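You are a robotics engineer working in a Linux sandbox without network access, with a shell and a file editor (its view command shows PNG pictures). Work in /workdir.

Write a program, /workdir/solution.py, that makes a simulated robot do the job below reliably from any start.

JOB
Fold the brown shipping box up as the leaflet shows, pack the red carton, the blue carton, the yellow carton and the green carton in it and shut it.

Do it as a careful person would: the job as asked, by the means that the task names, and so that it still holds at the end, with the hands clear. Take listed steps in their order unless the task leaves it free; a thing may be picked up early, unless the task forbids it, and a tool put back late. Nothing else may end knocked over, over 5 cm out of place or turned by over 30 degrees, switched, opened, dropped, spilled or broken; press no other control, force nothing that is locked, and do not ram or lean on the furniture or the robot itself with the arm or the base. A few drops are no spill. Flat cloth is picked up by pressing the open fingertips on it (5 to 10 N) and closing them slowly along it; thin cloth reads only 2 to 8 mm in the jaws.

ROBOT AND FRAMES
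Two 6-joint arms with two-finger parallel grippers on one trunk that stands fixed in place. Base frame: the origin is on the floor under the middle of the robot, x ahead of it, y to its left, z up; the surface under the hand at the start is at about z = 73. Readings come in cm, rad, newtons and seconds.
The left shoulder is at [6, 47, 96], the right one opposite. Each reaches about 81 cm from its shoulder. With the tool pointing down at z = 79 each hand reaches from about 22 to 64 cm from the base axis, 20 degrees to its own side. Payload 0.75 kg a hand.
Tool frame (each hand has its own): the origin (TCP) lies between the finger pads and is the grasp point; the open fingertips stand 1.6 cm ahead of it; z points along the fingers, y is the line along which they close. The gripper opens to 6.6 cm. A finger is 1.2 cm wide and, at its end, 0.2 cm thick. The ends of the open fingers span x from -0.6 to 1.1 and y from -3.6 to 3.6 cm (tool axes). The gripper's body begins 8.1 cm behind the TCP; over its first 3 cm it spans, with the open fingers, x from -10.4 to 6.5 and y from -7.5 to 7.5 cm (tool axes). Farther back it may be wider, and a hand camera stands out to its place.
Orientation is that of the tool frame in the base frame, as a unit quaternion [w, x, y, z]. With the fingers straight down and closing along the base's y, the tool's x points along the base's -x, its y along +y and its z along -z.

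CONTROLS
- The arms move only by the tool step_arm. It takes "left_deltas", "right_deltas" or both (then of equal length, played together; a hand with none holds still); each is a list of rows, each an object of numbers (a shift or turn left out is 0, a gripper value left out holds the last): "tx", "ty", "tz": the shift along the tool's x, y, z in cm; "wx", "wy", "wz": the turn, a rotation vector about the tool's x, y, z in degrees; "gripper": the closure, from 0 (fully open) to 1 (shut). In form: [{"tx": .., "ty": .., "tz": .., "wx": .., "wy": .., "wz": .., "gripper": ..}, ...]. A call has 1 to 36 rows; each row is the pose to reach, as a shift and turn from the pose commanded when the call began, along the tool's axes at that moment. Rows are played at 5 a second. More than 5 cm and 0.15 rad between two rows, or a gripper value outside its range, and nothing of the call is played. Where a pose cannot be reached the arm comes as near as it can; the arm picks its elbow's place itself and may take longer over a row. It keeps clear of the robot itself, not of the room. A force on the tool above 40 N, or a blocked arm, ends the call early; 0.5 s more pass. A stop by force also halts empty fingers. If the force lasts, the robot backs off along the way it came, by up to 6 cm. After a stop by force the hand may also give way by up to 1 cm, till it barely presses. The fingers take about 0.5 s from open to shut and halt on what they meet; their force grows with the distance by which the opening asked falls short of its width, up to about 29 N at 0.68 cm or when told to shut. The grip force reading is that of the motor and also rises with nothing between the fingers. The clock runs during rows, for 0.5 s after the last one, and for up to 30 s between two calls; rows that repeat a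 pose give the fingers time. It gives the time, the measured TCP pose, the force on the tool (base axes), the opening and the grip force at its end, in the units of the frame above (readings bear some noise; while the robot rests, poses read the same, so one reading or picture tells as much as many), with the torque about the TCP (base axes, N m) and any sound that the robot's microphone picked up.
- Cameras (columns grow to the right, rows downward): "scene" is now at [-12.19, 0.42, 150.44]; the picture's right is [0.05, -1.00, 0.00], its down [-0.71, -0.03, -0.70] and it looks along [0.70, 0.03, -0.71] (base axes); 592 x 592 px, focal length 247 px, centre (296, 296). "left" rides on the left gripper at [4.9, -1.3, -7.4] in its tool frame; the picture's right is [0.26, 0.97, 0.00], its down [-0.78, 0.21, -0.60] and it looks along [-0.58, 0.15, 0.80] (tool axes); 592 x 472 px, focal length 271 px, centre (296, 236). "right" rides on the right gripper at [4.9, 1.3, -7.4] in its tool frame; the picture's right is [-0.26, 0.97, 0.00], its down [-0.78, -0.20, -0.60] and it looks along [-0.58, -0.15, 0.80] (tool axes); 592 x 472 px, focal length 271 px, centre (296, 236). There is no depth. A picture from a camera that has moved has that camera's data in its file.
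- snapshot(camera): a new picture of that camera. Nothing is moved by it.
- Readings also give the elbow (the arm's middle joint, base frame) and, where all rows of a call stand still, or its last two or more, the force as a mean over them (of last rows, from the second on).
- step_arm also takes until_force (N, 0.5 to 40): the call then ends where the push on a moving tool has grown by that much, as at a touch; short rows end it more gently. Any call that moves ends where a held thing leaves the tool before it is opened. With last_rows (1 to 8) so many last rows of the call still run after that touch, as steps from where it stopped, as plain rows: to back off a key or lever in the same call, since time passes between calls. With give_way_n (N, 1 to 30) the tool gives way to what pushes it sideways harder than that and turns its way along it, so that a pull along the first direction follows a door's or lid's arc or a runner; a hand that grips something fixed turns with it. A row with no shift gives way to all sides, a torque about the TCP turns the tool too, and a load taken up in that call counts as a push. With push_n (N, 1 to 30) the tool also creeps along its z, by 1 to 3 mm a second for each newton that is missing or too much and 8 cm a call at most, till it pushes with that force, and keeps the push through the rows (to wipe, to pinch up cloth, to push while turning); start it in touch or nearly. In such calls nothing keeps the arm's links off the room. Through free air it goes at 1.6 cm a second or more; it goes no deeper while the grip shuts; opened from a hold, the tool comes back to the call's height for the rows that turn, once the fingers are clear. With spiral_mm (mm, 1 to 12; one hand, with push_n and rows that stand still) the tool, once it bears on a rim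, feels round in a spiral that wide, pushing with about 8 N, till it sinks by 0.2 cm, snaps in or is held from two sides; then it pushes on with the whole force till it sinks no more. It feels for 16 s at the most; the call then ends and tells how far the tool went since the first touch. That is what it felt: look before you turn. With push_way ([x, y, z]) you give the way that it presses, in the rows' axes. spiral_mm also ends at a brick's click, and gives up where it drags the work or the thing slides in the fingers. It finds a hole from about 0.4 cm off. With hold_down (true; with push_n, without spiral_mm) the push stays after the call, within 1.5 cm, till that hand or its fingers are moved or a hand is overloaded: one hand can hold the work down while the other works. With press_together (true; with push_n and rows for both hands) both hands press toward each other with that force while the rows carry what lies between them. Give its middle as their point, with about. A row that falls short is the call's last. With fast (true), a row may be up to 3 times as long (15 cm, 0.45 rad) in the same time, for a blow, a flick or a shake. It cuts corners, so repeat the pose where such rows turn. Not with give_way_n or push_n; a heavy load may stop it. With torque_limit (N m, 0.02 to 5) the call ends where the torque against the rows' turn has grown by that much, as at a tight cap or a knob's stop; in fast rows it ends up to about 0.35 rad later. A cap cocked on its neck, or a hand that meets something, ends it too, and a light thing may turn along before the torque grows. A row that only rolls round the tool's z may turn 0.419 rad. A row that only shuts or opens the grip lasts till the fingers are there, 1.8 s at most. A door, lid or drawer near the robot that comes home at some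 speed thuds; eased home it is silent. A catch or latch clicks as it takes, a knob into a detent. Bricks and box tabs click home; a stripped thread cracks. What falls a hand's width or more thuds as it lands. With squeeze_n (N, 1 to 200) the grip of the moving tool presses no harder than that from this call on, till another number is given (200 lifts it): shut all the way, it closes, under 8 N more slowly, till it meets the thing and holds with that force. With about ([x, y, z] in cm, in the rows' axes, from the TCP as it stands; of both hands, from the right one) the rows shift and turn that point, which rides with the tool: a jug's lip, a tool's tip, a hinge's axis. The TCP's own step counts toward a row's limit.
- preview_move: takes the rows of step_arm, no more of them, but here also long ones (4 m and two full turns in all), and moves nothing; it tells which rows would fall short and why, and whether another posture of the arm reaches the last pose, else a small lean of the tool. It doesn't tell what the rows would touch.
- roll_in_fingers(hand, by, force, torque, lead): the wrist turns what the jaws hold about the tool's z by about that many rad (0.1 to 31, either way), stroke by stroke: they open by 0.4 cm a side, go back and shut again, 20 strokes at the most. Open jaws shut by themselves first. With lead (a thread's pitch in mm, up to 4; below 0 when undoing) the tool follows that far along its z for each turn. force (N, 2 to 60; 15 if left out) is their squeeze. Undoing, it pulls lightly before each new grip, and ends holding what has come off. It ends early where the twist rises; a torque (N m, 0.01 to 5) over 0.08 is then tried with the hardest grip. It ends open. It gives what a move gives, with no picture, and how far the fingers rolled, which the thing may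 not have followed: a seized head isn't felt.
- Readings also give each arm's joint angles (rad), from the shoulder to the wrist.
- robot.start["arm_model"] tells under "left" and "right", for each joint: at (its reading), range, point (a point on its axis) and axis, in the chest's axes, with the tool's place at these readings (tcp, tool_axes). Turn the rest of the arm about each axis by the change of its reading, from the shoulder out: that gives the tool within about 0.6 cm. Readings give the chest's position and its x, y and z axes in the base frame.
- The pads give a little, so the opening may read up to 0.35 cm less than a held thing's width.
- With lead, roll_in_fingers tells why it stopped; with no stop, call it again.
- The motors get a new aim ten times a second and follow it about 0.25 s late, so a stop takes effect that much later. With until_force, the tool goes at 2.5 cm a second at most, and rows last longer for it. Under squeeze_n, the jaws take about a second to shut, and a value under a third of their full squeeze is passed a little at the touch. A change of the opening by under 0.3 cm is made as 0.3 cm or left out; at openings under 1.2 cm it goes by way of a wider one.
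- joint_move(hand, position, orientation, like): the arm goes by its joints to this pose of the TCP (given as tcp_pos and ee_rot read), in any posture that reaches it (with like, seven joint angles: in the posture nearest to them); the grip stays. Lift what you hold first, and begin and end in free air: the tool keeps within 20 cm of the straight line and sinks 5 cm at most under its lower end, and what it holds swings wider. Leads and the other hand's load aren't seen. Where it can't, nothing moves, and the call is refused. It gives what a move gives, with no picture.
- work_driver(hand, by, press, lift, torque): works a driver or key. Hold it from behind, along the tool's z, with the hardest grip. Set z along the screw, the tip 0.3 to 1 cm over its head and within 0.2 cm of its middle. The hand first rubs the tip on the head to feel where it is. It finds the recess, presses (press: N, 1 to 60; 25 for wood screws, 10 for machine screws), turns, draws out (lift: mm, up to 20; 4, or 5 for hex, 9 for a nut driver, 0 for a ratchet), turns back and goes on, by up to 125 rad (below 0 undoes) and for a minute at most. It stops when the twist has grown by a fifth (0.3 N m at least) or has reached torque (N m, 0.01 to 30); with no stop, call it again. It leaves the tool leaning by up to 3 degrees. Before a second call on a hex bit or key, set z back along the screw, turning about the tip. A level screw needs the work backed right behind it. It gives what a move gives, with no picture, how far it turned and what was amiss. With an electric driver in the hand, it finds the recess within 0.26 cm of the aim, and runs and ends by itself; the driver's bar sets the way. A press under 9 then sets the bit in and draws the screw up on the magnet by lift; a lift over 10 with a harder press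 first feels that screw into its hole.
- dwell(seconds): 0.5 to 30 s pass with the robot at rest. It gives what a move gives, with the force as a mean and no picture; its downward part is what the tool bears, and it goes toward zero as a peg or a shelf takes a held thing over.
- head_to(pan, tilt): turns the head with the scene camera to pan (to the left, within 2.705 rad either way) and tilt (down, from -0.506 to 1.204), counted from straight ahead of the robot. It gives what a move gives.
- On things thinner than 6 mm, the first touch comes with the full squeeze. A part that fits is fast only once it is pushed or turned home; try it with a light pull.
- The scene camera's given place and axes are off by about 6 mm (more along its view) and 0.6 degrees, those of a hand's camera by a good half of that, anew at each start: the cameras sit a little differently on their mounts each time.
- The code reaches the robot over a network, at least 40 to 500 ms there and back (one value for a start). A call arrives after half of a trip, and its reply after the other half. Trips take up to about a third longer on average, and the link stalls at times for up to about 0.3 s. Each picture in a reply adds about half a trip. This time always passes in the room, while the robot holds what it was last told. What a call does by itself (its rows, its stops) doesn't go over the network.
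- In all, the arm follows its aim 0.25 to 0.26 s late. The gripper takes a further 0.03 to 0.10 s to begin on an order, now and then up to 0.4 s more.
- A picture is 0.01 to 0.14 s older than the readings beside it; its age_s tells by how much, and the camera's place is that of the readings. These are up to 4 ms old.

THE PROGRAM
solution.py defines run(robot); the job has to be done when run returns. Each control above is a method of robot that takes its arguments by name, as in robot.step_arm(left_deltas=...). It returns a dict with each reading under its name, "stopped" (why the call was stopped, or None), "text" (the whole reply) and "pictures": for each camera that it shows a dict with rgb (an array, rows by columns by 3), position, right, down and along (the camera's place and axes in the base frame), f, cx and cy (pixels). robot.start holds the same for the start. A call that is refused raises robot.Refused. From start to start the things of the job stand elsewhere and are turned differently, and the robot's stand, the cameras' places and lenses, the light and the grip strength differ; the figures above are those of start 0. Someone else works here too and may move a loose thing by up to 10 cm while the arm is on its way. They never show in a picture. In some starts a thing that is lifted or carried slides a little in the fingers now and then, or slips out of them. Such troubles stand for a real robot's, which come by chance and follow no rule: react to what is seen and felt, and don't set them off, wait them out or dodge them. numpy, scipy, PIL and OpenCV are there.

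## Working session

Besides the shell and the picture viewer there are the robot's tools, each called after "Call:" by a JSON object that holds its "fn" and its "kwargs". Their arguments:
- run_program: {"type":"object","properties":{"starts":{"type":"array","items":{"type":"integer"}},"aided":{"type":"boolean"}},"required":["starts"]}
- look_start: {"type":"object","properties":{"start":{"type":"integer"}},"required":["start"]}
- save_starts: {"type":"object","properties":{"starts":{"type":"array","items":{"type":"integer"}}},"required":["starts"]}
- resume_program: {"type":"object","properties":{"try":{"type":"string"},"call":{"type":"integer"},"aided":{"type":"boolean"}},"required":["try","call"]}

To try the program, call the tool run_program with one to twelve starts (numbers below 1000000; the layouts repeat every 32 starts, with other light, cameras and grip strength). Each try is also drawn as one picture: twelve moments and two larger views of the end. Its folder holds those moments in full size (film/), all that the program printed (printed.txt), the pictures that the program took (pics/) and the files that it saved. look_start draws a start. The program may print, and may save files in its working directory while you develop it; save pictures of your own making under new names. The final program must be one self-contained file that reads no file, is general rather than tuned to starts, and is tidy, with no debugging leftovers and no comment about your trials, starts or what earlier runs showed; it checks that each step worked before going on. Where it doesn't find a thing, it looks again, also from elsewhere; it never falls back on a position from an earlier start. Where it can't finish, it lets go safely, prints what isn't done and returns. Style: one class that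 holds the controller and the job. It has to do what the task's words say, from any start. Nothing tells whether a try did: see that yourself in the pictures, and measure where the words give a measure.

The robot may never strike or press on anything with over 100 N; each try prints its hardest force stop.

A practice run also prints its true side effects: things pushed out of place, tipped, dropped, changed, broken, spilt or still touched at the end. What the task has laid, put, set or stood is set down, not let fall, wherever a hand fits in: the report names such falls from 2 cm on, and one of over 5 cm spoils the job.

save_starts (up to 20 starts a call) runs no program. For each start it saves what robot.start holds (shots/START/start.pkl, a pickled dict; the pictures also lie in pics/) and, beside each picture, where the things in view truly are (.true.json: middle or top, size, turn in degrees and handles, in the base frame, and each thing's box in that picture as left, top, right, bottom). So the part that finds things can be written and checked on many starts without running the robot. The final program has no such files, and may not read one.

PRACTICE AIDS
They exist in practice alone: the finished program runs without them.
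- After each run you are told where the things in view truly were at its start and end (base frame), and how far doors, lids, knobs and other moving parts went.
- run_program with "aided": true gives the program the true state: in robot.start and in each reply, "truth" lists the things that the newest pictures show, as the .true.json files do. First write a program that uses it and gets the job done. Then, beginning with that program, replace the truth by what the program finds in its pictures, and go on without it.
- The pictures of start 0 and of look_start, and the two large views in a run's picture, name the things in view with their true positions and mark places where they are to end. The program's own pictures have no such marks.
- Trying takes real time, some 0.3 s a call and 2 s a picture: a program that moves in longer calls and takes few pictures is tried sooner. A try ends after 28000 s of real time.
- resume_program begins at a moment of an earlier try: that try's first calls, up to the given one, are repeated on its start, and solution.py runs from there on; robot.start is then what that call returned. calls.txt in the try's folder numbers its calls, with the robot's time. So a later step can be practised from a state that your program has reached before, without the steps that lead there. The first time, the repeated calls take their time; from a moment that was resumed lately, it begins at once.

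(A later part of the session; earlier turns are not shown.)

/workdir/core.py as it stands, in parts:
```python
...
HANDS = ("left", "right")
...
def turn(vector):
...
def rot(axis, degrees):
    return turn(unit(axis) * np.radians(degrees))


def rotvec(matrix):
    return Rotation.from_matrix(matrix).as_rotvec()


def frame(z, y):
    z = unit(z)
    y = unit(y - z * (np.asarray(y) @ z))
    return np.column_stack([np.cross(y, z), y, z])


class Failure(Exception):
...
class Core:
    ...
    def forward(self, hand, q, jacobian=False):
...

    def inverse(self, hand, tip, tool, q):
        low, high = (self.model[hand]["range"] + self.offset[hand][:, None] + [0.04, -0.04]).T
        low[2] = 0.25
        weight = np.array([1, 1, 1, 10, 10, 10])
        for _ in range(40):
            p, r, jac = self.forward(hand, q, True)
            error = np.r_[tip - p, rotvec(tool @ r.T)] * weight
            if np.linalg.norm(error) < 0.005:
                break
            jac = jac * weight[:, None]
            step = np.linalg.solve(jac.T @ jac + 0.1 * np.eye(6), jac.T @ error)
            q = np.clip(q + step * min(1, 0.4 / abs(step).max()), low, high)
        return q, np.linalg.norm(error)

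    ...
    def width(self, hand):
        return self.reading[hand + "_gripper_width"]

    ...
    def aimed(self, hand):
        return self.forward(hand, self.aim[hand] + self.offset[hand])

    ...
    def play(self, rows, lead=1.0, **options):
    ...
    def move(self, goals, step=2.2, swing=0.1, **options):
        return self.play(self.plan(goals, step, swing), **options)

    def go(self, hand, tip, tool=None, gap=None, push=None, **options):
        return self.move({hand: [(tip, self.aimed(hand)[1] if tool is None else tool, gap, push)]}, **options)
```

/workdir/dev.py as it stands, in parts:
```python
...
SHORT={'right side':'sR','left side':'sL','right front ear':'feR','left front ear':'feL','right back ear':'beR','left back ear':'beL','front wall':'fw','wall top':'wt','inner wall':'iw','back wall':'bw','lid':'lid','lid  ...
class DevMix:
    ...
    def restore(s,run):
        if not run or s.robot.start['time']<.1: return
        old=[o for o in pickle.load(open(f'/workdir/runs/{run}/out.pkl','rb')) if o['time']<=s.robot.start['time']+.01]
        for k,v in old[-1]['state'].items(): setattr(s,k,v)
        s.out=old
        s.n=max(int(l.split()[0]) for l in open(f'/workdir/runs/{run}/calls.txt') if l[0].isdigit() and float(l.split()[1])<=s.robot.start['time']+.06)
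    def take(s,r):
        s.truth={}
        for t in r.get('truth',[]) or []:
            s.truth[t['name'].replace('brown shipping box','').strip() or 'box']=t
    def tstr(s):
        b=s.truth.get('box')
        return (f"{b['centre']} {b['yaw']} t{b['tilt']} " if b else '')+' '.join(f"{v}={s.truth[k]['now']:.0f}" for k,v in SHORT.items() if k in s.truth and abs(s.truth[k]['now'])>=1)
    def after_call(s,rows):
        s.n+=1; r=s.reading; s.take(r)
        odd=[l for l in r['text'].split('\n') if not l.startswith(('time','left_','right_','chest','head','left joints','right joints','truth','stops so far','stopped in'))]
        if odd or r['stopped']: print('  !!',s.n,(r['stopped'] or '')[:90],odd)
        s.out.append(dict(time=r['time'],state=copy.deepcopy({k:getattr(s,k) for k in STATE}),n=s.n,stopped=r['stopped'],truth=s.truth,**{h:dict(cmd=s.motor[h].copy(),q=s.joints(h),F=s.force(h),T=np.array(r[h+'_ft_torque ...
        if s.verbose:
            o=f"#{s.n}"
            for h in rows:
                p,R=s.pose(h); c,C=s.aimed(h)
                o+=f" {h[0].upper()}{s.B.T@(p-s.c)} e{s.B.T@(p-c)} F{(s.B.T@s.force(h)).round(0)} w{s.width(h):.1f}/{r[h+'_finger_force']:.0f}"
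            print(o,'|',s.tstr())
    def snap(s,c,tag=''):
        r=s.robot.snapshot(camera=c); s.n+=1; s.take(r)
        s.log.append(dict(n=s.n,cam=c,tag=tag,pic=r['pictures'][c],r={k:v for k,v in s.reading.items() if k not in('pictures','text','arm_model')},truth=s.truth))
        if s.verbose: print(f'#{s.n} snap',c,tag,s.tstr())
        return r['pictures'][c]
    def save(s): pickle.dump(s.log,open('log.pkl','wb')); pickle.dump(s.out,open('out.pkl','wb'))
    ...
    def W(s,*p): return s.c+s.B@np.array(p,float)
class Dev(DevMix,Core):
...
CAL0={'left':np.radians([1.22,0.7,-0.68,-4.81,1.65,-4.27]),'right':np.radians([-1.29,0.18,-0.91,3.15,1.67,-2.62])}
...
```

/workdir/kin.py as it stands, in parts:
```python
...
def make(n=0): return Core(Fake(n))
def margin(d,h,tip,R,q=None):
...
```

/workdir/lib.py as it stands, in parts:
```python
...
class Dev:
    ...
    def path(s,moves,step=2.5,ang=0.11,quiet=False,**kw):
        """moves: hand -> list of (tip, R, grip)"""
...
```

View /workdir/start0/pics/000_scene.png

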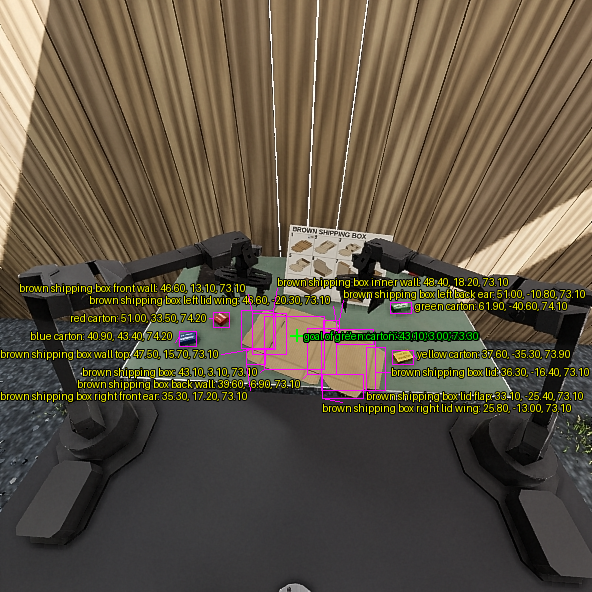

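View /workdir/runs/032_start0/film.png

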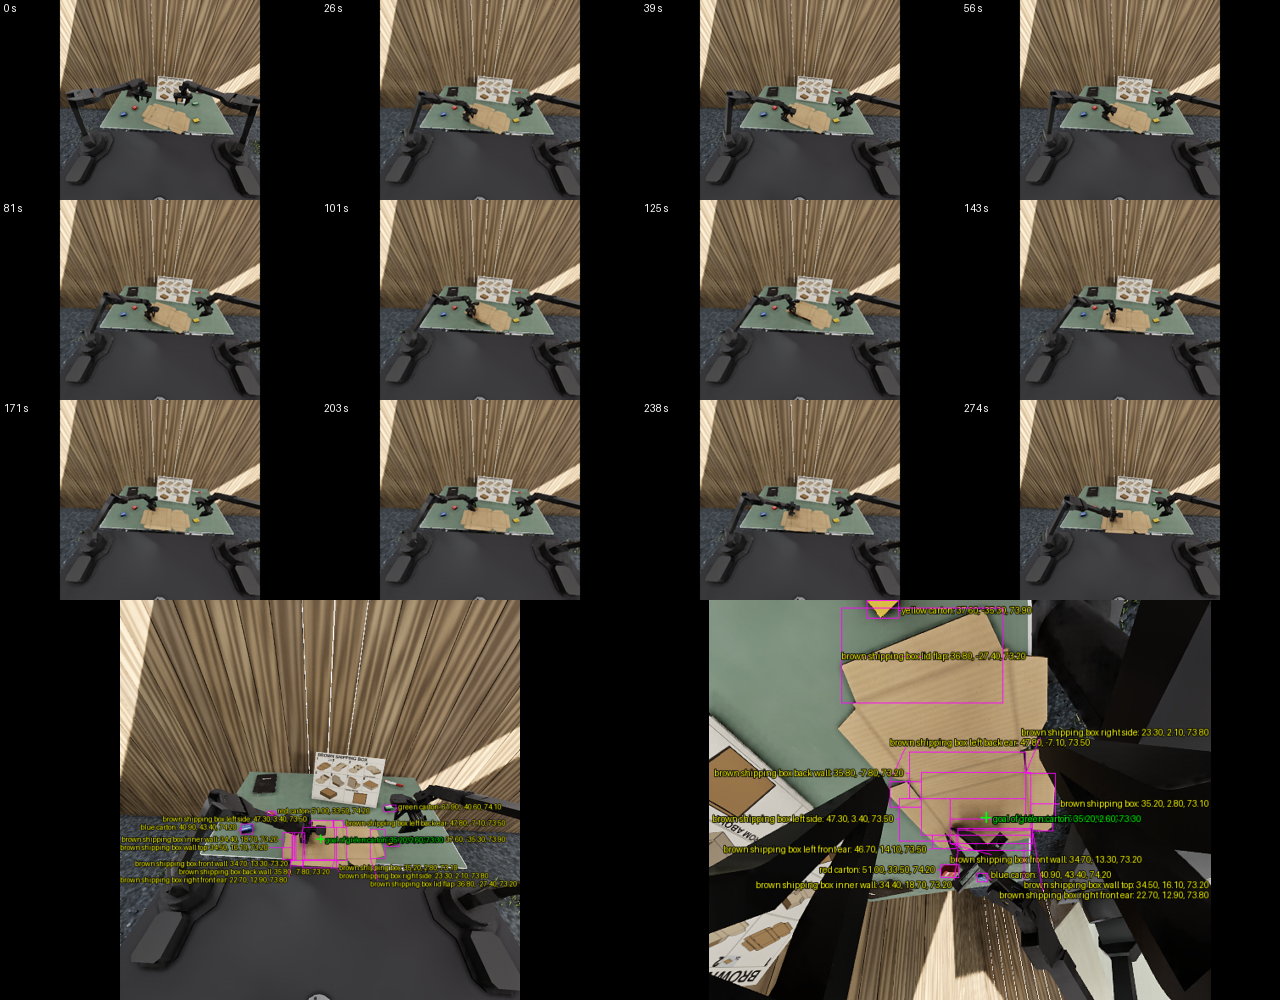

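```bash
cd /workdir && ls pics; ls runs/00*_start0/pics | head -50; cat mont.py; cat kin.py
```

```text
a.png
all0.png
all1.png
b.png
mosaic.png
runs/003_start0/pics:
000_left.json
000_left.png
000_right.json
000_right.png
000_scene.json
000_scene.png
003_right.json
003_right.png
006_right.json
006_right.png
008_right.json
008_right.png
010_right.json
010_right.png
013_right.json
013_right.png
015_right.json
015_right.png
018_right.json
018_right.png
019_scene.json
019_scene.png

runs/004_start0/pics:
000_left.json
000_left.png
000_right.json
000_right.png
000_scene.json
000_scene.png
002_scene.json
002_scene.png
003_left.json
003_left.png
004_right.json
004_right.png
018_scene.json
018_scene.png
019_left.json
019_left.png
020_right.json
020_right.png
022_left.json
022_left.png
025_left.json
025_left.png
027_left.json
027_left.png
029_left.json
import sys
from PIL import Image, ImageDraw
def mont(files,out,cols=2,scale=1.0,rot=0,crop=None):
    ims=[Image.open(f).convert('RGB') for f in files]
    if crop: ims=[i.crop(crop) for i in ims]
    ims=[i.rotate(rot).resize((int(i.width*scale),int(i.height*scale)),Image.LANCZOS) for i in ims]
    w=max(i.width for i in ims);h=max(i.height for i in ims)
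    W=Image.new('RGB',(cols*w,((len(ims)-1)//cols+1)*h))
    for k,i in enumerate(ims):
        ImageDraw.Draw(i).text((3,3),files[k].split('/')[-1],fill=(255,255,0))
        W.paste(i,(k%cols*w,k//cols*h))
    W.save(out)
import pickle, numpy as np
from core import *
np.set_printoptions(precision=2,suppress=True,linewidth=170)
class Fake:
    def __init__(s,n=0): s.start=pickle.load(open(f'/workdir/shots/{n}/start.pkl','rb'))
def make(n=0): return Core(Fake(n))
def margin(d,h,tip,R,q=None):
    q0=d.aim[h].copy() if q is None else q
    best=(-9,None)
    for roll in ((q0[5],) if q is not None else (q0[5],q0[5]-2.5,q0[5]+2)):
        q1=q0.copy(); q1[5]=roll
        q1,e=d.inverse(h,np.asarray(tip,float),R,q1)
        lo,hi=d.model[h]['range'].T.copy(); lo[2]=.2
        m=min((q1-lo).min(),(hi-q1).min()) if e<.05 else -e/10
        if m>best[0]: best=(m,q1)
    return best
if __name__=='__main__':
    d=make()
    for h in HANDS:
        print(d.model[h]['range'].T); print(d.model[h]['point']); print(d.model[h]['axis'])
    for name,x,u in (('near',30,-X),('near',34,-X),('far',49,X),('far',53,X)):
      for y in (0,6,12,18):
        o=f'{name} x={x} y={y}: '
        for ga in (0,15,30,45):
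            ms=[]
            for ph in (-6,20,35,45):
                a=np.radians(ph); yy=u*np.cos(a)+Z*np.sin(a); zz=u*np.sin(a)-Z*np.cos(a)
                z2=zz*np.cos(np.radians(ga))-Y*np.sin(np.radians(ga))
                ms.append(margin(d,'left',np.array([x,y,73.3])+yy*2,frame(z2,yy*np.sign(u[0])))[0])
            o+=f' g{ga}'+str(np.array(ms))
        print(o)
```

```bash
cd /workdir && grep -n "HALF" -A6 vis0.py | head -20
cat > t8.py <<'E'
from kin import *
d=make()
def mg(h,tip,R):
    best=-9
    for roll in (0,-2.5,2):
        q=d.aim[h].copy(); q[5]+=roll
        q,e=d.inverse(h,np.asarray(tip,float),R,q)
        lo,hi=d.model[h]['range'].T.copy(); lo[2]=.2; lo[4]=.1
        best=max(best,min((q-lo).min(),(hi-q).min()) if e<.05 else -e/10)
        if best>0: break
    return best
for name,x,u in (('near',28,-X),('near',32,-X),('far',46,X),('far',50,X)):
  for y in (2,8,14):
    o=f'{name} x={x} y={y}: '
    for ga in (-12,0,12,24,35):
        ms=[]
        for ph,dx in ((-6,2),(20,0),(42,-2)):
            a=np.radians(ph); yy=u*np.cos(a)+Z*np.sin(a); zz=u*np.sin(a)-Z*np.cos(a)
            z2=zz*np.cos(np.radians(ga))-Y*np.sin(np.radians(ga))
            ms.append(mg('left',np.array([x,y,73.5])+u*dx,frame(z2,yy*np.sign(u[0]))))
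        o+=f' g{ga}'+str(np.array(ms))
    print(o)
print(d.model['left']['point'],d.model['left']['tip'])
E
python t8.py
```

```text
4:HALF=[(0,-17.95),(3.5,-17.95),(3.7,-18.25),(6.8,-18.25),(7,-17.95),(9.05,-17.95),(9.3,-13.6),(10,-13.52),(13.2,-13.52),(14.22,-11.55),(14.25,-7.7),(14.43,-7.7),(14.43,7.9),(14.25,7.9),(14.25,11.4),(13.15,13.35),(9.8,13.35),(9.7,13.6),(10.6,14.3),(11.5,15.3),(12.3,16.6),(13,18.05),(13,26.1),(9.2,27.7),(8.6,28.3),(7.45,32.2),(0,32.2)]
5-def outline(half):
6-    P=np.array(half+[(-x,y) for x,y in half[::-1]],float)
7-    pts=[];nrm=[]
8-    for a,b in zip(P,np.roll(P,-1,0)):
9-        L=np.linalg.norm(b-a)
10-        if L<.6: continue
near x=28 y=2:  g-12[ 0.33  0.12 -1.47] g0[ 0.46  0.28 -0.53] g12[0.44 0.39 0.11] g24[0.15 0.45 0.21] g35[0.11 0.47 0.27]
near x=28 y=8:  g-12[ 0.49  0.31 -0.16] g0[0.6  0.43 0.15] g12[0.31 0.51 0.25] g24[0.07 0.55 0.32] g35[0.2  0.55 0.35]
near x=28 y=14:  g-12[0.62 0.45 0.19] g0[0.48 0.54 0.28] g12[0.2  0.6  0.35] g24[0.07 0.63 0.4 ] g35[0.12 0.61 0.41]
near x=32 y=2:  g-12[ 0.28 -0.32 -5.34] g0[ 0.42  0.19 -0.76] g12[ 0.49  0.31 -0.36] g24[0.21 0.39 0.12] g35[0.15 0.42 0.19]
near x=32 y=8:  g-12[ 0.45  0.23 -0.82] g0[ 0.56  0.36 -0.07] g12[0.36 0.44 0.16] g24[0.14 0.49 0.24] g35[0.22 0.5  0.28]
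near x=32 y=14:  g-12[0.58 0.38 0.08] g0[0.52 0.47 0.19] g12[0.25 0.54 0.27] g24[0.12 0.57 0.32] g35[0.3  0.56 0.35]
far x=46 y=2:  g-12[-1.81 -0.25  0.14] g0[-1.77  0.21  0.28] g12[-0.42  0.32  0.36] g24[0.13 0.23 0.21] g35[0.19 0.14 0.11]
far x=46 y=8:  g-12[-1.12  0.24  0.3 ] g0[0.06 0.37 0.41] g12[0.2  0.36 0.34] g24[0.28 0.13 0.26] g35[ 0.3   0.18 -0.15]
far x=46 y=14:  g-12[0.11 0.39 0.42] g0[0.25 0.49 0.48] g12[0.33 0.24 0.32] g24[0.37 0.09 0.24] g35[0.38 0.25 0.11]
far x=50 y=2:  g-12[-1.33 -0.92  0.06] g0[-2.    0.1   0.22] g12[-1.4   0.23  0.31] g24[-0.65  0.3   0.14] g35[ 0.05  0.23 -0.09]
far x=50 y=8:  g-12[-1.7   0.14  0.25] g0[-1.11  0.29  0.36] g12[-0.09  0.37  0.29] g24[0.15 0.22 0.18] g35[0.19 0.23 0.08]
far x=50 y=14:  g-12[-0.44  0.31  0.37] g0[0.09 0.41 0.45] g12[0.21 0.31 0.26] g24[0.26 0.18 0.15] g35[0.28 0.28 0.25]
[[  6.01  47.    91.2 ]
 [  6.01  47.    96.  ]
 [ 16.25  37.59 123.24]
 [ 30.81  24.21 120.29]
 [ 38.1   17.51 118.81]
 [ 38.    17.58 108.34]] [37.92 17.65 97.24]
```

```bash
cd /workdir && cp job.py job_old.py && python - <<'E'
import re
s=open('core.py').read()
s=s.replace('''        low, high = (self.model[hand]["range"] + self.offset[hand][:, None] + [0.04, -0.04]).T
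        low[2] = 0.25
        weight''','''        low, high = self.limits(hand)
        weight''')
s=s.replace('''    def inverse(self, hand, tip, tool, q):''','''    def limits(self, hand):
        low, high = (self.model[hand]["range"] + self.offset[hand][:, None] + [0.04, -0.04]).T
        low[2], low[4] = 0.25, 0.05
        return low, high

    def slack(self, hand, q, error):
        low, high = self.limits(hand)
        return min((q - low).min(), (high - q).min(), 2 * (high - q)[1]) if error < 0.05 else -error

    def solve(self, hand, tip, tool):
        """The posture with the most slack that has the fingertips there."""
        model, found = self.model[hand], []
        wrist = tip - 21 * tool[:, 2] - model["point"][0]
        home = model["point"][4] - model["point"][0]
        bearing = (np.arctan2(wrist[1], wrist[0]) - np.arctan2(home[1], home[0])) * model["axis"][0][2]
        for twist in (0, 1.3, -1.3):
            q = np.array([model["at"][0] + bearing, 0.7, 1.4, twist, 1.0, 0])
            x = self.forward(hand, q)[1].T @ tool[:, 0]
            q[5] = np.arctan2(x[1], x[0]) * np.sign(model["axis"][5] @ model["tool"][:, 2])
            q, error = self.inverse(hand, tip, tool, q)
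            found.append((self.slack(hand, q, error), q))
            if error < 0.05:
                break
        return max(found, key=lambda f: f[0])

    def room(self, hand, poses):
        """The least slack of any joint along a way through these poses."""
        least, q = self.solve(hand, *poses[0][:2])
        for (p0, r0, *_), (p1, r1, *_) in zip(poses, poses[1:]):
            spin = rotvec(r0.T @ r1)
            count = int(max(np.linalg.norm(p1 - p0) / 5, np.linalg.norm(spin) / 0.2)) + 1
            for u in np.arange(1, count + 1) / count:
                if least < 0:
                    return least
                q, error = self.inverse(hand, p0 + u * (p1 - p0), r0 @ turn(u * spin), q)
                least = min(least, self.slack(hand, q, error))
        return least

    def travel(self, hand, tip, tool, gap=None):
        """Goes by the joints through free air, never lower than the lower end."""
        slack, goal = self.solve(hand, np.asarray(tip, float), tool)
        if slack < 0:
            raise Failure(f"the {hand} hand cannot reach {np.round(tip)}")
        start, (p0, r0) = self.aim[hand] + self.offset[hand], self.aimed(hand)
        gap = self.gap[hand] if gap is None else gap
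        rows, last = [], (p0, r0)
        for u in np.linspace(0, 1, 121)[1:]:
            q = start + u * (goal - start)
            p, r = self.forward(hand, q)
            if u == 1 or np.linalg.norm(p - last[0]) > 2.8 or np.linalg.norm(rotvec(last[1].T @ r)) > 0.1:
                last = p.copy(), r
                floor = p0[2] + u * (tip[2] - p0[2])
                if p[2] < floor - 0.05:
                    q = self.inverse(hand, np.r_[p[:2], floor], r, q)[0]
                rows.append((q - self.offset[hand], self.gap[hand] + u * (gap - self.gap[hand]), np.zeros(3)))
        return self.play({hand: rows})

    def inverse(self, hand, tip, tool, q):''')
open('core.py','w').write(s)
E
cat > job.py <<'E'
from dev import *
NAMES={v:k for k,v in SHORT.items()}
def cs(deg): return np.cos(np.radians(deg)),np.sin(np.radians(deg))
def atan(y,x): return np.degrees(np.arctan2(y,x))
class Job(Dev):
    def __init__(s,robot,run=None):
        Dev.__init__(s,robot); s.ang={k:0. for k in NAMES}; s.restore(run); s.offset=CAL0; s.verbose=False
        for o in s.out: s.upd(o['truth'])
        s.upd()
    def upd(s,t=None):
        t=s.truth if t is None else t
        if 'box' in t: s.yaw=t['box']['yaw']; s.B=rot(Z,s.yaw); s.c=np.array([*t['box']['centre'][:2],73.])
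        for k,v in NAMES.items():
            if v in t: s.ang[k]=t[v]['now']
    def sense(s,tag=''):
        v=s.verbose; s.verbose=False; s.snap('scene'); s.verbose=v; s.upd(); print('   sense',tag,s.n,s.tstr())
    def wait(s,t):
        r=s.robot.dwell(seconds=t); s.n+=1; s.take(r); s.upd()
    def grip(s,h): return s.reading[h+'_finger_force']
    def side(s,h): return Y if h=='left' else -Y
    def best(s,h,poses,options,enough=.25):
        ms=[]
        for o in options:
            ms.append(s.room(h,poses(o)))
            if ms[-1]>enough: break
        k=int(np.argmax(ms)); print('   option',options[k],np.round(ms,2))
        if ms[k]<0: raise Failure('no option')
        return options[k]
    def tool(s,h,u,ph,ga):
        t=np.cross(Z,u); t=t*np.sign(t@s.side(h))
        c,sn=cs(ph); y=u*c+Z*sn; z=u*sn-Z*c
        cg,sgm=cs(ga); sg=np.sign(u[0])*(1 if h=='left' else -1)
        return frame(z*cg-t*sgm,y*sg),y,-z*.6*abs(sgm)
    def jaw(s,h,H,u,ga,x,z,ph,g,P=0,S=0,sq=0,end=1):
        """end=+1: outer fingertip at (x,z) from the hinge, -1: inner fingertip"""
        R,y,o=s.tool(h,u,ph,ga); return (H+u*x+Z*z-end*y*g/2+o,R,max(0,g-sq),-P*Z-S*u)
    def tips(s,h,H,u,ga):
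        p,R=s.pose(h); y=R[:,1]*np.sign(R[:,1]@u); p=p-s.tool(h,u,0,ga)[2]-H
        return p+y*s.width(h)/2,p-y*s.width(h)/2
    def over(s,h,pose,z=81):
        """rise, travel, and stop above the pose"""
        p,R=s.aimed(h); q=np.array(pose[0])
        if p[2]<z-.5: s.go(h,np.r_[p[:2],z])
        s.travel(h,np.r_[q[:2],max(z,q[2])],pose[1],pose[2])
    def pinch(s,h,key,hinge,out,L,th1=28,P=17,S=5):
        s.upd(); H=s.W(*hinge,0); u=s.B@out; g0=6.6; th0=s.ang[key]; sl=L*cs(th0)[1]
        ga=s.best(h,lambda ga:[s.jaw(h,H,u,ga,L+.7,8,2,g0),s.jaw(h,H,u,ga,L+.7,0,-6,g0),s.jaw(h,H,u,ga,L-1.5,2,20,g0)],(25,35,15,5),.18)
        outer=lambda *a,**k:s.jaw(h,H,u,ga,*a,**k); tips=lambda:s.tips(h,H,u,ga)
        s.over(h,outer(L+.7,3,2,g0)); s.move({h:[outer(L+.7,3,2,g0)]})
        s.move({h:[outer(L+.7,.55,2,g0),outer(L+.7,.55,2,g0,15)]},step=.6); zi=tips()[1][2]
        s.move({h:[outer(L+.7,.55,2,g0),outer(L+.7,0,-6,g0),outer(L+.7,0,-6,g0,6)]},step=.6); zo=tips()[0][2]
        ph=np.degrees(np.arcsin((zo-zi)/g0))-.3
        s.move({h:[outer(L+.7,zo,-6,g0,5),outer(L-.3,zo,-6,g0,5,2)]},step=.3)
        x=tips()[0]@u; a=g0-L
        inner=lambda a,*r,up=0:s.jaw(h,H,u,ga,x-L-a,zi+up,*r,end=-1)
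        s.move({h:[inner(a,ph,g0,6),inner(a,ph,g0,P)]})
        s.move({h:[inner(a-.35,ph,g0-.35,P,S,.3)]}); o=''
        def edge(th,a):
            c,sn=cs(th); D=np.array([L*c+.15*sn+a,L*sn-sl-.15*c+.15+zo-zi])
            return atan(D[1],D[0]),np.linalg.norm(D)
        for th in np.arange(th0+4,th1+1,2.):
            k=.45+.015*th
            s.move({h:[inner(a-k,*edge(th,a-k),P,S,.35)]},swing=.015); s.upd(); o+=f" {s.ang[key]-th:.1f}/{s.grip(h):.0f}"
            if 16.9<th<19 and s.grip(h)>1: s.wait(3)
            if th>8 and s.grip(h)<1: break
        print('pinch',round(th),o); ph,g=edge(th,a-k)
        s.move({h:[inner(a-k,ph,g+.2,4),inner(a-k-.3,ph,6.6,up=.5),inner(a-k-.5,0,6.6,up=4)]},step=.5)
        s.sense()
    def bite(s,h,key,hinge,out,L,top=152,P=15,S=4,most=42):
        s.upd(); H=s.W(*hinge,0); u=s.B@out; th0=s.ang[key]
        c0,s0=cs(th0); sl=L*s0; E=L*c0+.15*s0; a0=min(3.3,6.6-E+.07*sl); g0=min(6.6,a0+E-.07*sl); a=a0-.3
        def at(th):
            c,sn=cs(th); D=np.array([L*c+.15*sn+a,L*sn-.15*c-.15])
            ph=atan(D[1],D[0])-np.degrees(np.arcsin(min(1,sl/np.linalg.norm(D))))
            stuck=ph; ph=min(most,max(ph,th-75)); cp,sp=cs(ph)
            g=D@[cp,sp]-.07*(D@[-sp,cp])
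            if th-ph>86: g=(.15+a*sn+.15*c)/(sn*cp-c*sp)
            return ph,g,stuck
        ths=[]
        for th in np.arange(th0,top+1.9,2):
            ph,g,stuck=at(th)
            if stuck>most and th-most<48: break
            ths.append(min(th,top))
        ths=np.linspace(th0,ths[-1],9); ph,g,_=at(ths[-1])
        ga=s.best(h,lambda ga:[s.jaw(h,H,u,ga,E+.9,8,-3,g0),s.jaw(h,H,u,ga,E+.9,0,-3,g0),s.jaw(h,H,u,ga,-a-.8,.3,ph,g,end=-1)],(12,0,24,35),.2)
        outer=lambda *a,**k:s.jaw(h,H,u,ga,*a,**k)
        inner=lambda a,*r,up=0:s.jaw(h,H,u,ga,-a,.3+up,*r,end=-1)
        s.over(h,outer(E+.9,0,-3,g0)); s.move({h:[outer(E+.9,sl+1.5,-3,g0)]})
        s.move({h:[outer(E+.9,.1,-4,g0),outer(E+.9,.05,-4,g0,4),outer(E-.3-.07*sl,.05,-4,g0,4),inner(a0+.3,-2,g0,P)]},step=.5)
        o=f'bite {th0:.0f} a={a:.1f}'
        for th in ths:
            s.move({h:[inner(a+.3,*at(th)[:2],P,S,.3)]},swing=.025); s.upd()
            o+=f' {th:.0f}:{s.ang[key]:.0f}/{s.grip(h):.0f}/a{-(s.tips(h,s.W(*hinge,0),u,ga)[1]@u):.1f}'
        s.wait(2); print(o,'held',s.ang[key])
        s.move({h:[inner(a+.3,ph,min(6.6,g+1.5),6),inner(a+.3,ph-5,6.6,2),inner(a,ph/2,6.6,up=.5),inner(a-.5,0,6.6,up=2),inner(a-.5,0,6.6,up=6)]},step=.6)
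        s.sense()
    def carry(s,h,key,hinge,out,c,yaw):
        s.upd(); H=s.W(*hinge,0); u=s.B@out; th=s.ang[key]; ct,st=cs(th); T=rot(Z,(yaw-s.yaw+180)%360-180)
        at=lambda ga,r,g:s.jaw(h,H,u,ga,r*ct,.15+r*st,th-90,g,end=0)
        moved=lambda p:(np.array([*c,73.1])+T@(p[0]-s.c),T@p[1],p[2])
        ga=s.best(h,lambda ga:[at(ga,8,4),at(ga,2.3,4),moved(at(ga,2.3,4)),moved(at(ga,8,4))],(0,12,24,35))
        s.over(h,at(ga,7,4)); s.move({h:[at(ga,7,4),at(ga,2.3,4)]}); s.move({h:[at(ga,2.3,0)]})
        s.move({h:[moved(at(ga,2.3,0))]},step=1,swing=.04)
        s.move({h:[moved(at(ga,2.3,4))]}); s.move({h:[moved(at(ga,8,4))]}); s.sense('carried')
    def hold(s,h,at,P=20):
        s.upd(); d=s.B@Y*np.sign((s.B@Y)@s.side(h))
        def pose(lean,up=0):
            c,sn=cs(lean); return s.W(*at,.3+.6*sn+up),frame(-Z*c-d*sn,np.cross(d,Z)),6
        p,R,g=pose(s.best(h,lambda l:[pose(l,8),pose(l)],(38,44,30,22),.12))
        s.over(h,(p,R,g)); s.move({h:[(p+.3*Z,R,g),(p,R,g),(p,R,g,-P*Z)]},step=1)
    def unhold(s,h):
        p,R=s.aimed(h); s.move({h:[(p,R),(p+8*Z,R)]})
    def park(s,h):
        p,R=s.aimed(h); s.over(h,(np.array([30,0,92.])+33*s.side(h),frame(-Z,X if h=='left' else -X),6.6),z=85)
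    def ear(s,h,key,sx,sy,top=152):
        s.upd(); w=s.ang['sR' if sx>0 else 'sL']; c,sn=cs(w); e0=s.ang[key]
        up=s.B@(X*sx*c+Z*sn); n=s.B@(-X*sx*sn+Z*c); t=s.B@Y*sy
        O=s.W(9.65*sx,7.8*sy,.15)
        def at(R,e,back=0):
            ce,se=cs(e); r=t*ce+n*se; m=n*ce-t*se
            corners=[R@[i*(.6+.3*d),j*(.2+.36*d),-d] for d in (0,2.2) for i in (-1,1) for j in (-1,1)]
            return (O+up*2.2+r*3.6-m*(max(k@m for k in corners)+.15+back),R,0)
        d=s.side(h)
        tool=lambda o:rot(Z,o[1]*d[1])@frame(-Z*cs(o[0])[0]-d*cs(o[0])[1],np.cross(d,Z))
        R=tool(s.best(h,lambda o:[at(tool(o),e,1) for e in (e0,90,top)],[(l,a) for a in (0,25) for l in (20,10,30,0)],.2))
        p=at(R,e0,1)[0]
        s.over(h,(p,R,0)); s.move({h:[(p,R,0)]+[at(R,e) for e in np.linspace(e0,top,12)]},step=.8)
        s.wait(3); print('   held',s.tstr())
        way=[at(R,e) for e in np.linspace(top,75,5)]
        s.move({h:way+[(way[-1][0]+5*Z,R,0)]}); s.sense()
    def crease(s,*a):
        key=a[1]
        for i in range(8):
            if s.ang[key]>82: return
            s.bite(*a) if s.ang[key]>5.5 else s.pinch(*a)
E
cat > solution.py <<'E'
import sys; sys.path.insert(0,'/workdir')
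from job import *
def run(robot):
    d=Job(robot,'032_start0')
    try:
        h='left'
        near=(h,'sR',(9.65,-4.5),X); far=(h,'sL',(-9.65,-4.5),-X)
        d.crease(*near,4.78)
        d.carry(*near,(39,7),180)
        d.crease(*far,4.78)
        d.carry(*near,(38.5,5),180)
    finally: d.save()
E
python - <<'E'
import sys; sys.path.insert(0,'/workdir')
from kin import *
import time
d=make()
for h in HANDS:
  for p,R in (([30,10,75],frame(-Z,X)),([50,10,75],frame(-Z-.5*Y,X)),([40,-20,80],frame(-Z,-X)),([40,-20,80],frame(-Z,Y)),([40,20,80],frame(-Z,-Y))):
    t=time.time(); print(h,d.solve(h,np.array(p,float),R),round(time.time()-t,3))
E
grep -n "" runs/032_start0/calls.txt | sed -n 62,70p | cut -c1-150
```

```text
left (np.float64(0.566245139283848), array([ 1.  ,  0.62,  1.71, -0.  ,  0.82, -0.58])) 0.002
left (np.float64(0.31248310634310617), array([ 0.56,  0.87,  1.28,  0.55,  0.81, -1.36])) 0.002
left (np.float64(-26.044334201020735), array([1.1 , 1.18, 0.25, 0.  , 2.16, 2.68])) 0.041
left (np.float64(-22.651418782499224), array([ 1.22,  0.65,  1.31, -1.  ,  0.48, -3.01])) 0.043
left (np.float64(0.5436485912594438), array([ 0.67,  0.49,  1.72, -0.  ,  0.93, -2.47])) 0.002
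right (np.float64(-9.572996338058678), array([1.17, 1.18, 0.25, 0.  , 1.68, 2.74])) 0.044
right (np.float64(-20.128144429574466), array([ 1.01,  1.18,  0.25, -0.2 ,  2.05, -3.01])) 0.044
right (np.float64(0.6892128225170191), array([ 0.67,  0.49,  1.72, -0.  ,  0.93, -0.9 ])) 0.002
right (np.float64(0.6891451539959614), array([0.67, 0.49, 1.72, 0.  , 0.93, 0.67])) 0.001
right (np.float64(-26.029845803161923), array([ 1.1 ,  1.18,  0.25, -0.01,  2.16, -2.06])) 0.043
62:62 131.7 s step_arm
63:63 132.9 s step_arm
64:64 134.3 s step_arm
65:65 134.6 s snapshot
66:66 136.7 s step_arm
67:67 140.1 s step_arm
68:68 141.6 s step_arm
69:69 143.2 s step_arm
70:70 144.7 s step_arm
```

Call:
{"fn": "resume_program", "kwargs": {"try": "032_start0", "call": 65, "aided": true}}

```text
start 0: the program ran to its end; ended at 471 s after 193 calls; force stops 0; side effects: none; picture: runs/033_start0/film.png
truly, at the start (base frame, cm): brown shipping box middle [43.1, 3.1, 73.1], turned 161.0 degrees; red carton middle [51.0, 33.5, 74.2], turned -124.0 degrees; brown shipping box inside top [43.1, 3.0, 73.3], turned 161.0 degrees; blue carton middle [40.9, 43.4, 74.2], turned 110.0 degrees; yellow carton middle [37.6, -35.3, 73.9], turned 110.0 degrees; green carton middle [61.9, -40.6, 74.1], turned -74.0 degrees; brown shipping box lid middle [36.3, -16.4, 73.1], turned to 0.0 degrees (shut 90.0, open 0.0); brown shipping box back wall middle [39.6, -6.9, 73.1], turned to -0.0 degrees (shut 90.0, open 0.0); brown shipping box left lid wing middle [46.6, -20.3, 73.1], turned to 0.0 degrees (shut 90.0, open 0.0); brown shipping box right front ear middle [35.3, 17.2, 73.1], turned to -0.0 degrees (shut 90.0, open 0.0); brown shipping box lid flap middle [33.1, -25.4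, 73.1], turned to 0.0 degrees (shut 90.0, open 0.0); brown shipping box left back ear middle [51.0, -10.8, 73.1], turned to 0.0 degrees (shut 90.0, open 0.0); brown shipping box right lid wing middle [25.8, -13.0, 73.1], turned to 0.0 degrees (shut 90.0, open 0.0); brown shipping box wall top middle [47.5, 15.7, 73.1], turned to -0.0 degrees (shut 90.0, open 0.0); brown shipping box front wall middle [46.6, 13.1, 73.1], turned to -0.0 degrees (shut 90.0, open 0.0); brown shipping box inner wall middle [48.4, 18.2, 73.1], turned to -0.0 degrees (shut 90.0, open 0.0)
truly, at the end (base frame, cm): brown shipping box middle [38.9, 4.8, 73.2], turned 180.0 degrees; red carton middle [51.0, 33.5, 74.2], turned -124.0 degrees; brown shipping box inside top [38.9, 4.6, 73.3], turned 180.0 degrees; blue carton middle [40.9, 43.4, 74.2], turned 110.0 degrees; yellow carton middle [37.6, -35.3, 73.9], turned 110.0 degrees; green carton middle [61.9, -40.6, 74.1], turned -74.0 degrees; brown shipping box right side middle [28.9, 4.8, 75.5], turned to 81.4 degrees (shut 90.0, open 0.0); brown shipping box right front ear middle [28.7, 15.5, 75.5], turned to -4.9 degrees (shut 90.0, open 0.0); brown shipping box front wall middle [38.9, 15.4, 73.2], turned to 0.2 degrees (shut 90.0, open 0.0); brown shipping box right back ear middle [28.6, -5.7, 75.5], turned to -4.9 degrees (shut 90.0, open 0.0); brown shipping box wall top middle [38.9, 18.1, 73.2], turned to -0.1 degrees (shut 90.0, open 0.0); brown shipping box inner wall middle [39.0, 20.8, 73.2], turned to -0.0 degrees (shut 90.0, open 0.0); brown shipping box back wall middle [38.9, -5.8, 73.2], turned to -0.0 degrees (shut 90.0, open 0.0); brown shipping box lid flap middle [38.8, -25.5, 73.2], turned to 0.0 degrees (shut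 90.0, open 0.0); brown shipping box left side middle [50.9, 4.7, 73.5], turned to 9.3 degrees (shut 90.0, open 0.0); brown shipping box left front ear middle [51.0, 15.5, 73.6], turned to 0.3 degrees (shut 90.0, open 0.0)
truly, parts that move: brown shipping box lid turns from 90 (shut) to 0 (open) degrees: 0 at the start, 0 to 0 on the way, 0 at the end; brown shipping box back wall turns from 90 (shut) to 0 (open) degrees: -0 at the start, -0.3 to 0.2 on the way, -0 at the end; brown shipping box left lid wing turns from 90 (shut) to 0 (open) degrees: 0 at the start, 0 to 0 on the way, 0 at the end; brown shipping box right front ear turns from 90 (shut) to 0 (open) degrees: -0 at the start, -18.5 to 0.3 on the way, -4.9 at the end; brown shipping box lid flap turns from 90 (shut) to 0 (open) degrees: 0 at the start, 0 to 0 on the way, 0 at the end; brown shipping box left back ear turns from 90 (shut) to 0 (open) degrees: 0 at the start, 0 to 0.4 on the way, 0.3 at the end; brown shipping box right lid wing turns from 90 (shut) to 0 (open) degrees: 0 at the start, 0 to 0.3 on the way, 0.3 at the end; brown shipping box wall top turns from 90 (shut) to 0 (open) degrees: -0 at the start, -0.1 to -0 on the way, -0.1 at the end
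   option 24 [0.18 0.07 0.23]
bite 43 a=2.9 43:43/2/a2.2 57:51/0/a2.3 70:67/0/a2.3 84:78/0/a2.4 97:93/0/a2.3 111:108/0/a2.4 125:124/0/a2.5 138:134/0/a2.1 152:136/2/a2.2 held 136.1
   sense  81 [39.8, 3.3, 73.2] 177.0 t0 sR=78 feR=-1 beR=-1
   option 24 [ 0.12 -0.13  0.21]
bite 78 a=3.0 78:80/0/a2.6 88:90/0/a2.7 97:98/0/a2.8 106:106/0/a2.8 115:119/0/a2.8 124:128/0/a2.8 134:135/0/a2.7 143:138/4/a2.6 152:141/9/a2.6 held 142.9
   sense  97 [40.7, 2.9, 73.2] 177.0 t0 sR=84 feR=-5 beR=-5
   option 0 [0.56]
   sense carried 105 [39.3, 6.9, 73.2] 179.0 t0 sR=83 feR=-5 beR=-5
   option 25 [0.21]
pinch 20  -2.8/9 -3.0/8 -3.2/9 -3.0/8 -3.3/8 -3.3/8 -3.4/7 -4.8/8 -20.2/0
   sense  124 [38.9, 6.8, 73.1] -180.0 t0 sR=83 feR=-5
   option 25 [0.21]
pinch 18  -1.8/8 -1.7/8 -2.0/7 -1.7/7 -1.9/7 -2.1/6 -2.4/6 -18.1/0
   sense  142 [38.4, 6.8, 73.1] -179.0 t0 sR=83 feR=-5
   option 25 [0.19]
pinch 18  -0.7/8 -0.7/8 -1.0/8 -0.8/7 -0.9/7 -0.9/7 -1.6/6 -18.0/0
   sense  160 [37.9, 6.7, 73.2] -179.0 t0 sR=83 feR=-5
   option 25 [0.18]
pinch 20  -0.6/11 -0.8/11 -0.9/11 -1.1/11 -0.5/10 -0.9/9 -1.3/9 -1.7/9 -16.9/0
   sense  180 [37.2, 6.5, 73.2] -179.0 t0 sR=83 sL=3 feR=-5
   option 35 [0.17 0.26]
pinch 27  -1.0/9 -0.9/8 -1.2/8 -1.4/8 -1.6/8 -2.4/6 -2.9/7 -2.4/6 -2.2/6 -2.0/5 -2.2/5
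   sense  202 [36.5, 6.3, 73.1] -179.0 t0 sR=83 sL=7 feR=-5
   option 12 [0.25]
bite 7 a=1.6 7:7/0/a1.4 15:12/0/a1.4 22:10/0/a1.5 29:10/0/a1.5 36:10/0/a1.5 44:10/0/a1.5 51:10/0/a1.5 58:10/0/a1.4 65:10/0/a1.4 held 9.8
   sense  218 [35.9, 6.2, 73.2] -178.0 t0 sR=83 sL=10 feR=-5
   option 12 [0.26]
bite 10 a=1.6 10:9/1/a1.6 17:14/0/a1.4 24:17/0/a1.5 32:9/0/a1.6 39:9/0/a1.5 46:9/0/a1.6 53:9/0/a1.5 61:9/0/a1.5 68:9/0/a1.5 held 9.0
   sense  234 [35.3, 6.0, 73.1] -178.0 t0 sR=83 sL=9 feR=-5
   option 12 [0.27]
bite 9 a=1.6 9:8/0/a1.4 16:13/0/a1.3 24:15/0/a1.4 31:9/0/a1.4 38:9/0/a1.5 45:9/0/a1.5 52:9/0/a1.4 60:9/0/a1.4 67:9/0/a1.4 held 9.3
   sense  250 [34.7, 5.8, 73.2] -178.0 t0 sR=82 sL=9 feR=-5
   option 0 [0.63]
   sense carried 258 [38.9, 4.8, 73.2] 180.0 t0 sR=81 sL=9 feR=-5 beR=-5
```

```bash
cd /workdir
grep -l "def drag" runs/*/solution.py; f=$(grep -l "def drag" runs/*/solution.py | tail -1); grep -n "def drag" -A16 $f; head -30 $(dirname $f)/printed.txt | cut -c1-200
```

```text
runs/014_start0/solution.py
runs/015_start0/solution.py
6:        def drag(c1,yaw1):
7-            c0=d.c; y0=d.truth['box']['yaw']%360; pts={'left':[0,-10,.3],'right':[0,19,.3]}
8-            def at(u,up,P):
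9-                B=rot(Z,y0+u*(yaw1-y0)); c=c0+u*(np.r_[c1,73]-c0)
10-                return {h:[(c+B@pts[h]+up*Z,frame(-Z,B@X*(1 if h=='left' else -1)),5,-P*Z)] for h in HANDS}
11-            d.move(at(0,3,0)); d.move(at(0,0,0),step=.6); d.move(at(0,-.1,20))
12-            d.move(at(.5,-.1,20),step=.8,swing=.04); d.move(at(1,-.1,20),step=2,swing=.1); d.move(at(1,0,0)); d.move(at(1,8,0))
13-            d.snap('scene'); d.from_truth()
14-        drag([35,6],180)
15-        if abs(d.truth['box']['yaw'])<175: drag([35,6],180)
16-        d.go('right',[35,-30,90],DOWN)
17-        h='left'
18-        def pose(ph,gap,P,up=0,sq=0,out=0):
19-            a=np.radians(ph); u=d.B@U; y=u*np.cos(a)+Z*np.sin(a); z=u*np.sin(a)-Z*np.cos(a)
20-            zo=.3+gap*np.sin(a); th=np.arcsin(max(0,zo-.1)/L)
21-            return (W(*H)+u*(L*np.cos(th)+out)+Z*(zo+up)-y*gap/2,frame(z,y*sg),gap-sq,-P*Z)
22-        def inner(ph,gap,P,up=0,x=-.3):
#1 L[ 0.02 -9.99  3.38] e[0.02 0.01 0.08] F[ 6. -3.  2.] w5.1/0 R[ 0.05 18.99  3.52] e[ 0.05 -0.01  0.22] F[-2. -2.  2.] w5.1/0 | [43.1, 3.1, 73.1] 161.0 t0 
#2 L[ 0.01 -9.96  0.44] e[0.01 0.05 0.14] F[ 5. -1.  1.] w5.1/0 R[ 0.05 19.11  0.45] e[0.05 0.1  0.15] F[-0.  1.  2.] w5.1/0 | [43.1, 3.1, 73.1] 161.0 t0 
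#3 L[-0.09 -9.93  0.17] e[-0.09  0.07 -0.03] F[-2.  0. 18.] w5.0/0 R[-0.01 19.11  0.27] e[-0.01  0.11  0.07] F[-0. -2. 21.] w5.1/0 | [43.1, 3.1, 73.1] 161.0 t0 
#4 L[  5.82 -10.38   0.22] e[-0.13 -0.47  0.02] F[-11.   1.   9.] w5.0/0 R[ 0.7  19.08  0.3 ] e[-0.46  0.4   0.1 ] F[-4. -3. 11.] w5.1/1 | [41.2, 4.0, 73.1] 165.0 t0 
#5 L[ 11.63 -10.13   0.21] e[-0.22 -0.57  0.01] F[-9. -2. 11.] w5.0/0 R[ 1.53 18.48  0.29] e[-0.89  0.62  0.09] F[-2. 11. 21.] w5.1/1 | [38.8, 5.4, 73.1] 170.0 t0 
#6 L[12.11 -9.63  0.32] e[ 0.25 -0.07  0.02] F[-1. -0. -3.] w5.1/0 R[ 2.27 17.8   0.5 ] e[-0.15 -0.06  0.2 ] F[ 3.  3. -2.] w5.1/0 | [38.4, 5.8, 73.2] 171.0 t0 
#7 L[11.87 -9.45  8.46] e[0.02 0.11 0.16] F[-0.  1. -3.] w5.1/0 R[ 2.4  17.79  8.26] e[-0.02 -0.07 -0.04] F[ 1.  1. -4.] w5.1/0 | [38.4, 5.8, 73.2] 171.0 t0 
#8 snap scene  [38.4, 5.8, 73.2] 171.0 t0 
#9 L[  0.12 -10.07   3.42] e[ 0.12 -0.07  0.12] F[ 4. -2.  1.] w5.1/0 R[-0.02 19.04  3.4 ] e[-0.02  0.04  0.1 ] F[-0.  0.  2.] w5.1/0 | [38.4, 5.8, 73.2] 171.0 t0 
#10 L[  0.09 -10.11   0.36] e[ 0.09 -0.1   0.06] F[ 5. -3.  2.] w5.1/0 R[-0.19 19.05  0.47] e[-0.19  0.04  0.17] F[ 0. -0.  2.] w5.1/0 | [38.4, 5.8, 73.2] 171.0 t0 
#11 L[  0.02 -10.12   0.17] e[ 0.02 -0.12 -0.03] F[ 2. -2. 21.] w5.1/0 R[-0.16 19.09  0.32] e[-0.16  0.09  0.12] F[-1. -2. 20.] w5.1/0 | [38.4, 5.8, 73.1] 171.0 t0 
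#12 L[  2.16 -10.22   0.21] e[-0.32 -0.42  0.01] F[-10.   2.   9.] w5.0/0 R[-0.04 19.23  0.3 ] e[-0.24  0.12  0.1 ] F[-2. -2. 11.] w5.1/0 | [37.7, 5.9, 73.2] 172.0 t0 
#13 L[  4.58 -10.07   0.28] e[-0.37 -0.52  0.08] F[-9. -0.  9.] w5.0/0 R[ 0.18 19.38  0.31] e[-0.24  0.28  0.11] F[-5. -4. 10.] w5.1/1 | [36.8, 5.9, 73.2] 174.0 t0 
#14 L[ 5.11 -9.66  0.32] e[ 0.15 -0.12  0.02] F[-3.  2. -4.] w5.1/0 R[ 0.48 19.36  0.36] e[0.07 0.26 0.06] F[-2. -1. -3.] w5.1/0 | [36.6, 5.9, 73.2] 174.0 t0 
#15 L[ 4.99 -9.51  8.47] e[0.04 0.04 0.17] F[ 1. -0. -2.] w5.1/0 R[ 0.4  19.06  8.37] e[-0.01 -0.04  0.07] F[ 1.  1. -2.] w5.1/0 | [36.6, 5.9, 73.2] 174.0 t0 
#16 snap scene  [36.6, 5.9, 73.2] 174.0 t0 
#17 R[-2.26 35.78 17.33] e[-0.1  -0.09  0.33] F[-4. -3. -1.] w5.1/0 | [36.6, 5.9, 73.2] 174.0 t0 
  !! 20  ["left hand out of reach, approached as far as the arm can: row 4 (row 4: the arm would meet the robot's body; short by 0.4 cm and 0.017 rad)"]
#21 L[11.   -3.1   2.05] e[ 0.02 -0.1   0.12] F[ 9. -8. 25.] w4.7/2 | [37.0, 5.8, 73.1] 174.0 t0 sR=51 fw=1
#22 snap left  [37.0, 5.8, 73.1] 174.0 t0 sR=51 fw=1
#23 L[11.54 -3.08  2.6 ] e[-0.15 -0.08 -0.04] F[-4.  2. 12.] w6.4/0 | [37.1, 5.8, 73.1] 174.0 t0 sR=22 fw=1
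  !! 24  ["left hand out of reach, approached as far as the arm can: row 8 (row 8: the arm would meet the robot's body; short by 0.3 cm and 0.07 rad)"]
#24 L[12.48 -3.02  0.49] e[-0.17 -0.02  0.19] F[-3.  7.  7.] w6.6/0 | [37.1, 5.8, 73.1] 174.0 t0 sR=22 fw=1
#25 snap left  [37.1, 5.8, 73.1] 174.0 t0 sR=22 fw=1
  !! 26  ["left hand out of reach, approached as far as the arm can: row 4 (row 4: the arm would meet the robot's body; short by 0.5 cm and 0.017 rad)"]
#26 L[12.4  -3.34  0.42] e[ 0.95 -0.34  0.12] F[-2.  5.  3.] w5.0/0 | [36.6, 6.2, 73.1] 174.0 t0 sR=22
#27 L[11.8  -3.33  0.65] e[ 0.75 -0.33  0.2 ] F[ 9. -6. 20.] w3.9/13 | [37.0, 6.1, 73.1] 174.0 t0 sR=28
#28 L[11.25 -3.15  1.08] e[ 0.67 -0.15  0.56] F[10. -7. 23.] w3.4/25 | [37.6, 5.7, 73.1] 174.0 t0 sR=36
#29 L[10.88 -3.01  1.09] e[ 0.79 -0.01  0.66] F[11. -5. 20.] w3.4/25 | [38.0, 5.5, 73.1] 174.0 t0 sR=36
#30 L[10.39 -3.05  1.06] e[ 0.85 -0.05  0.72] F[12. -5. 24.] w3.4/25 | [38.4, 5.3, 73.1] 173.0 t0 sR=35
```

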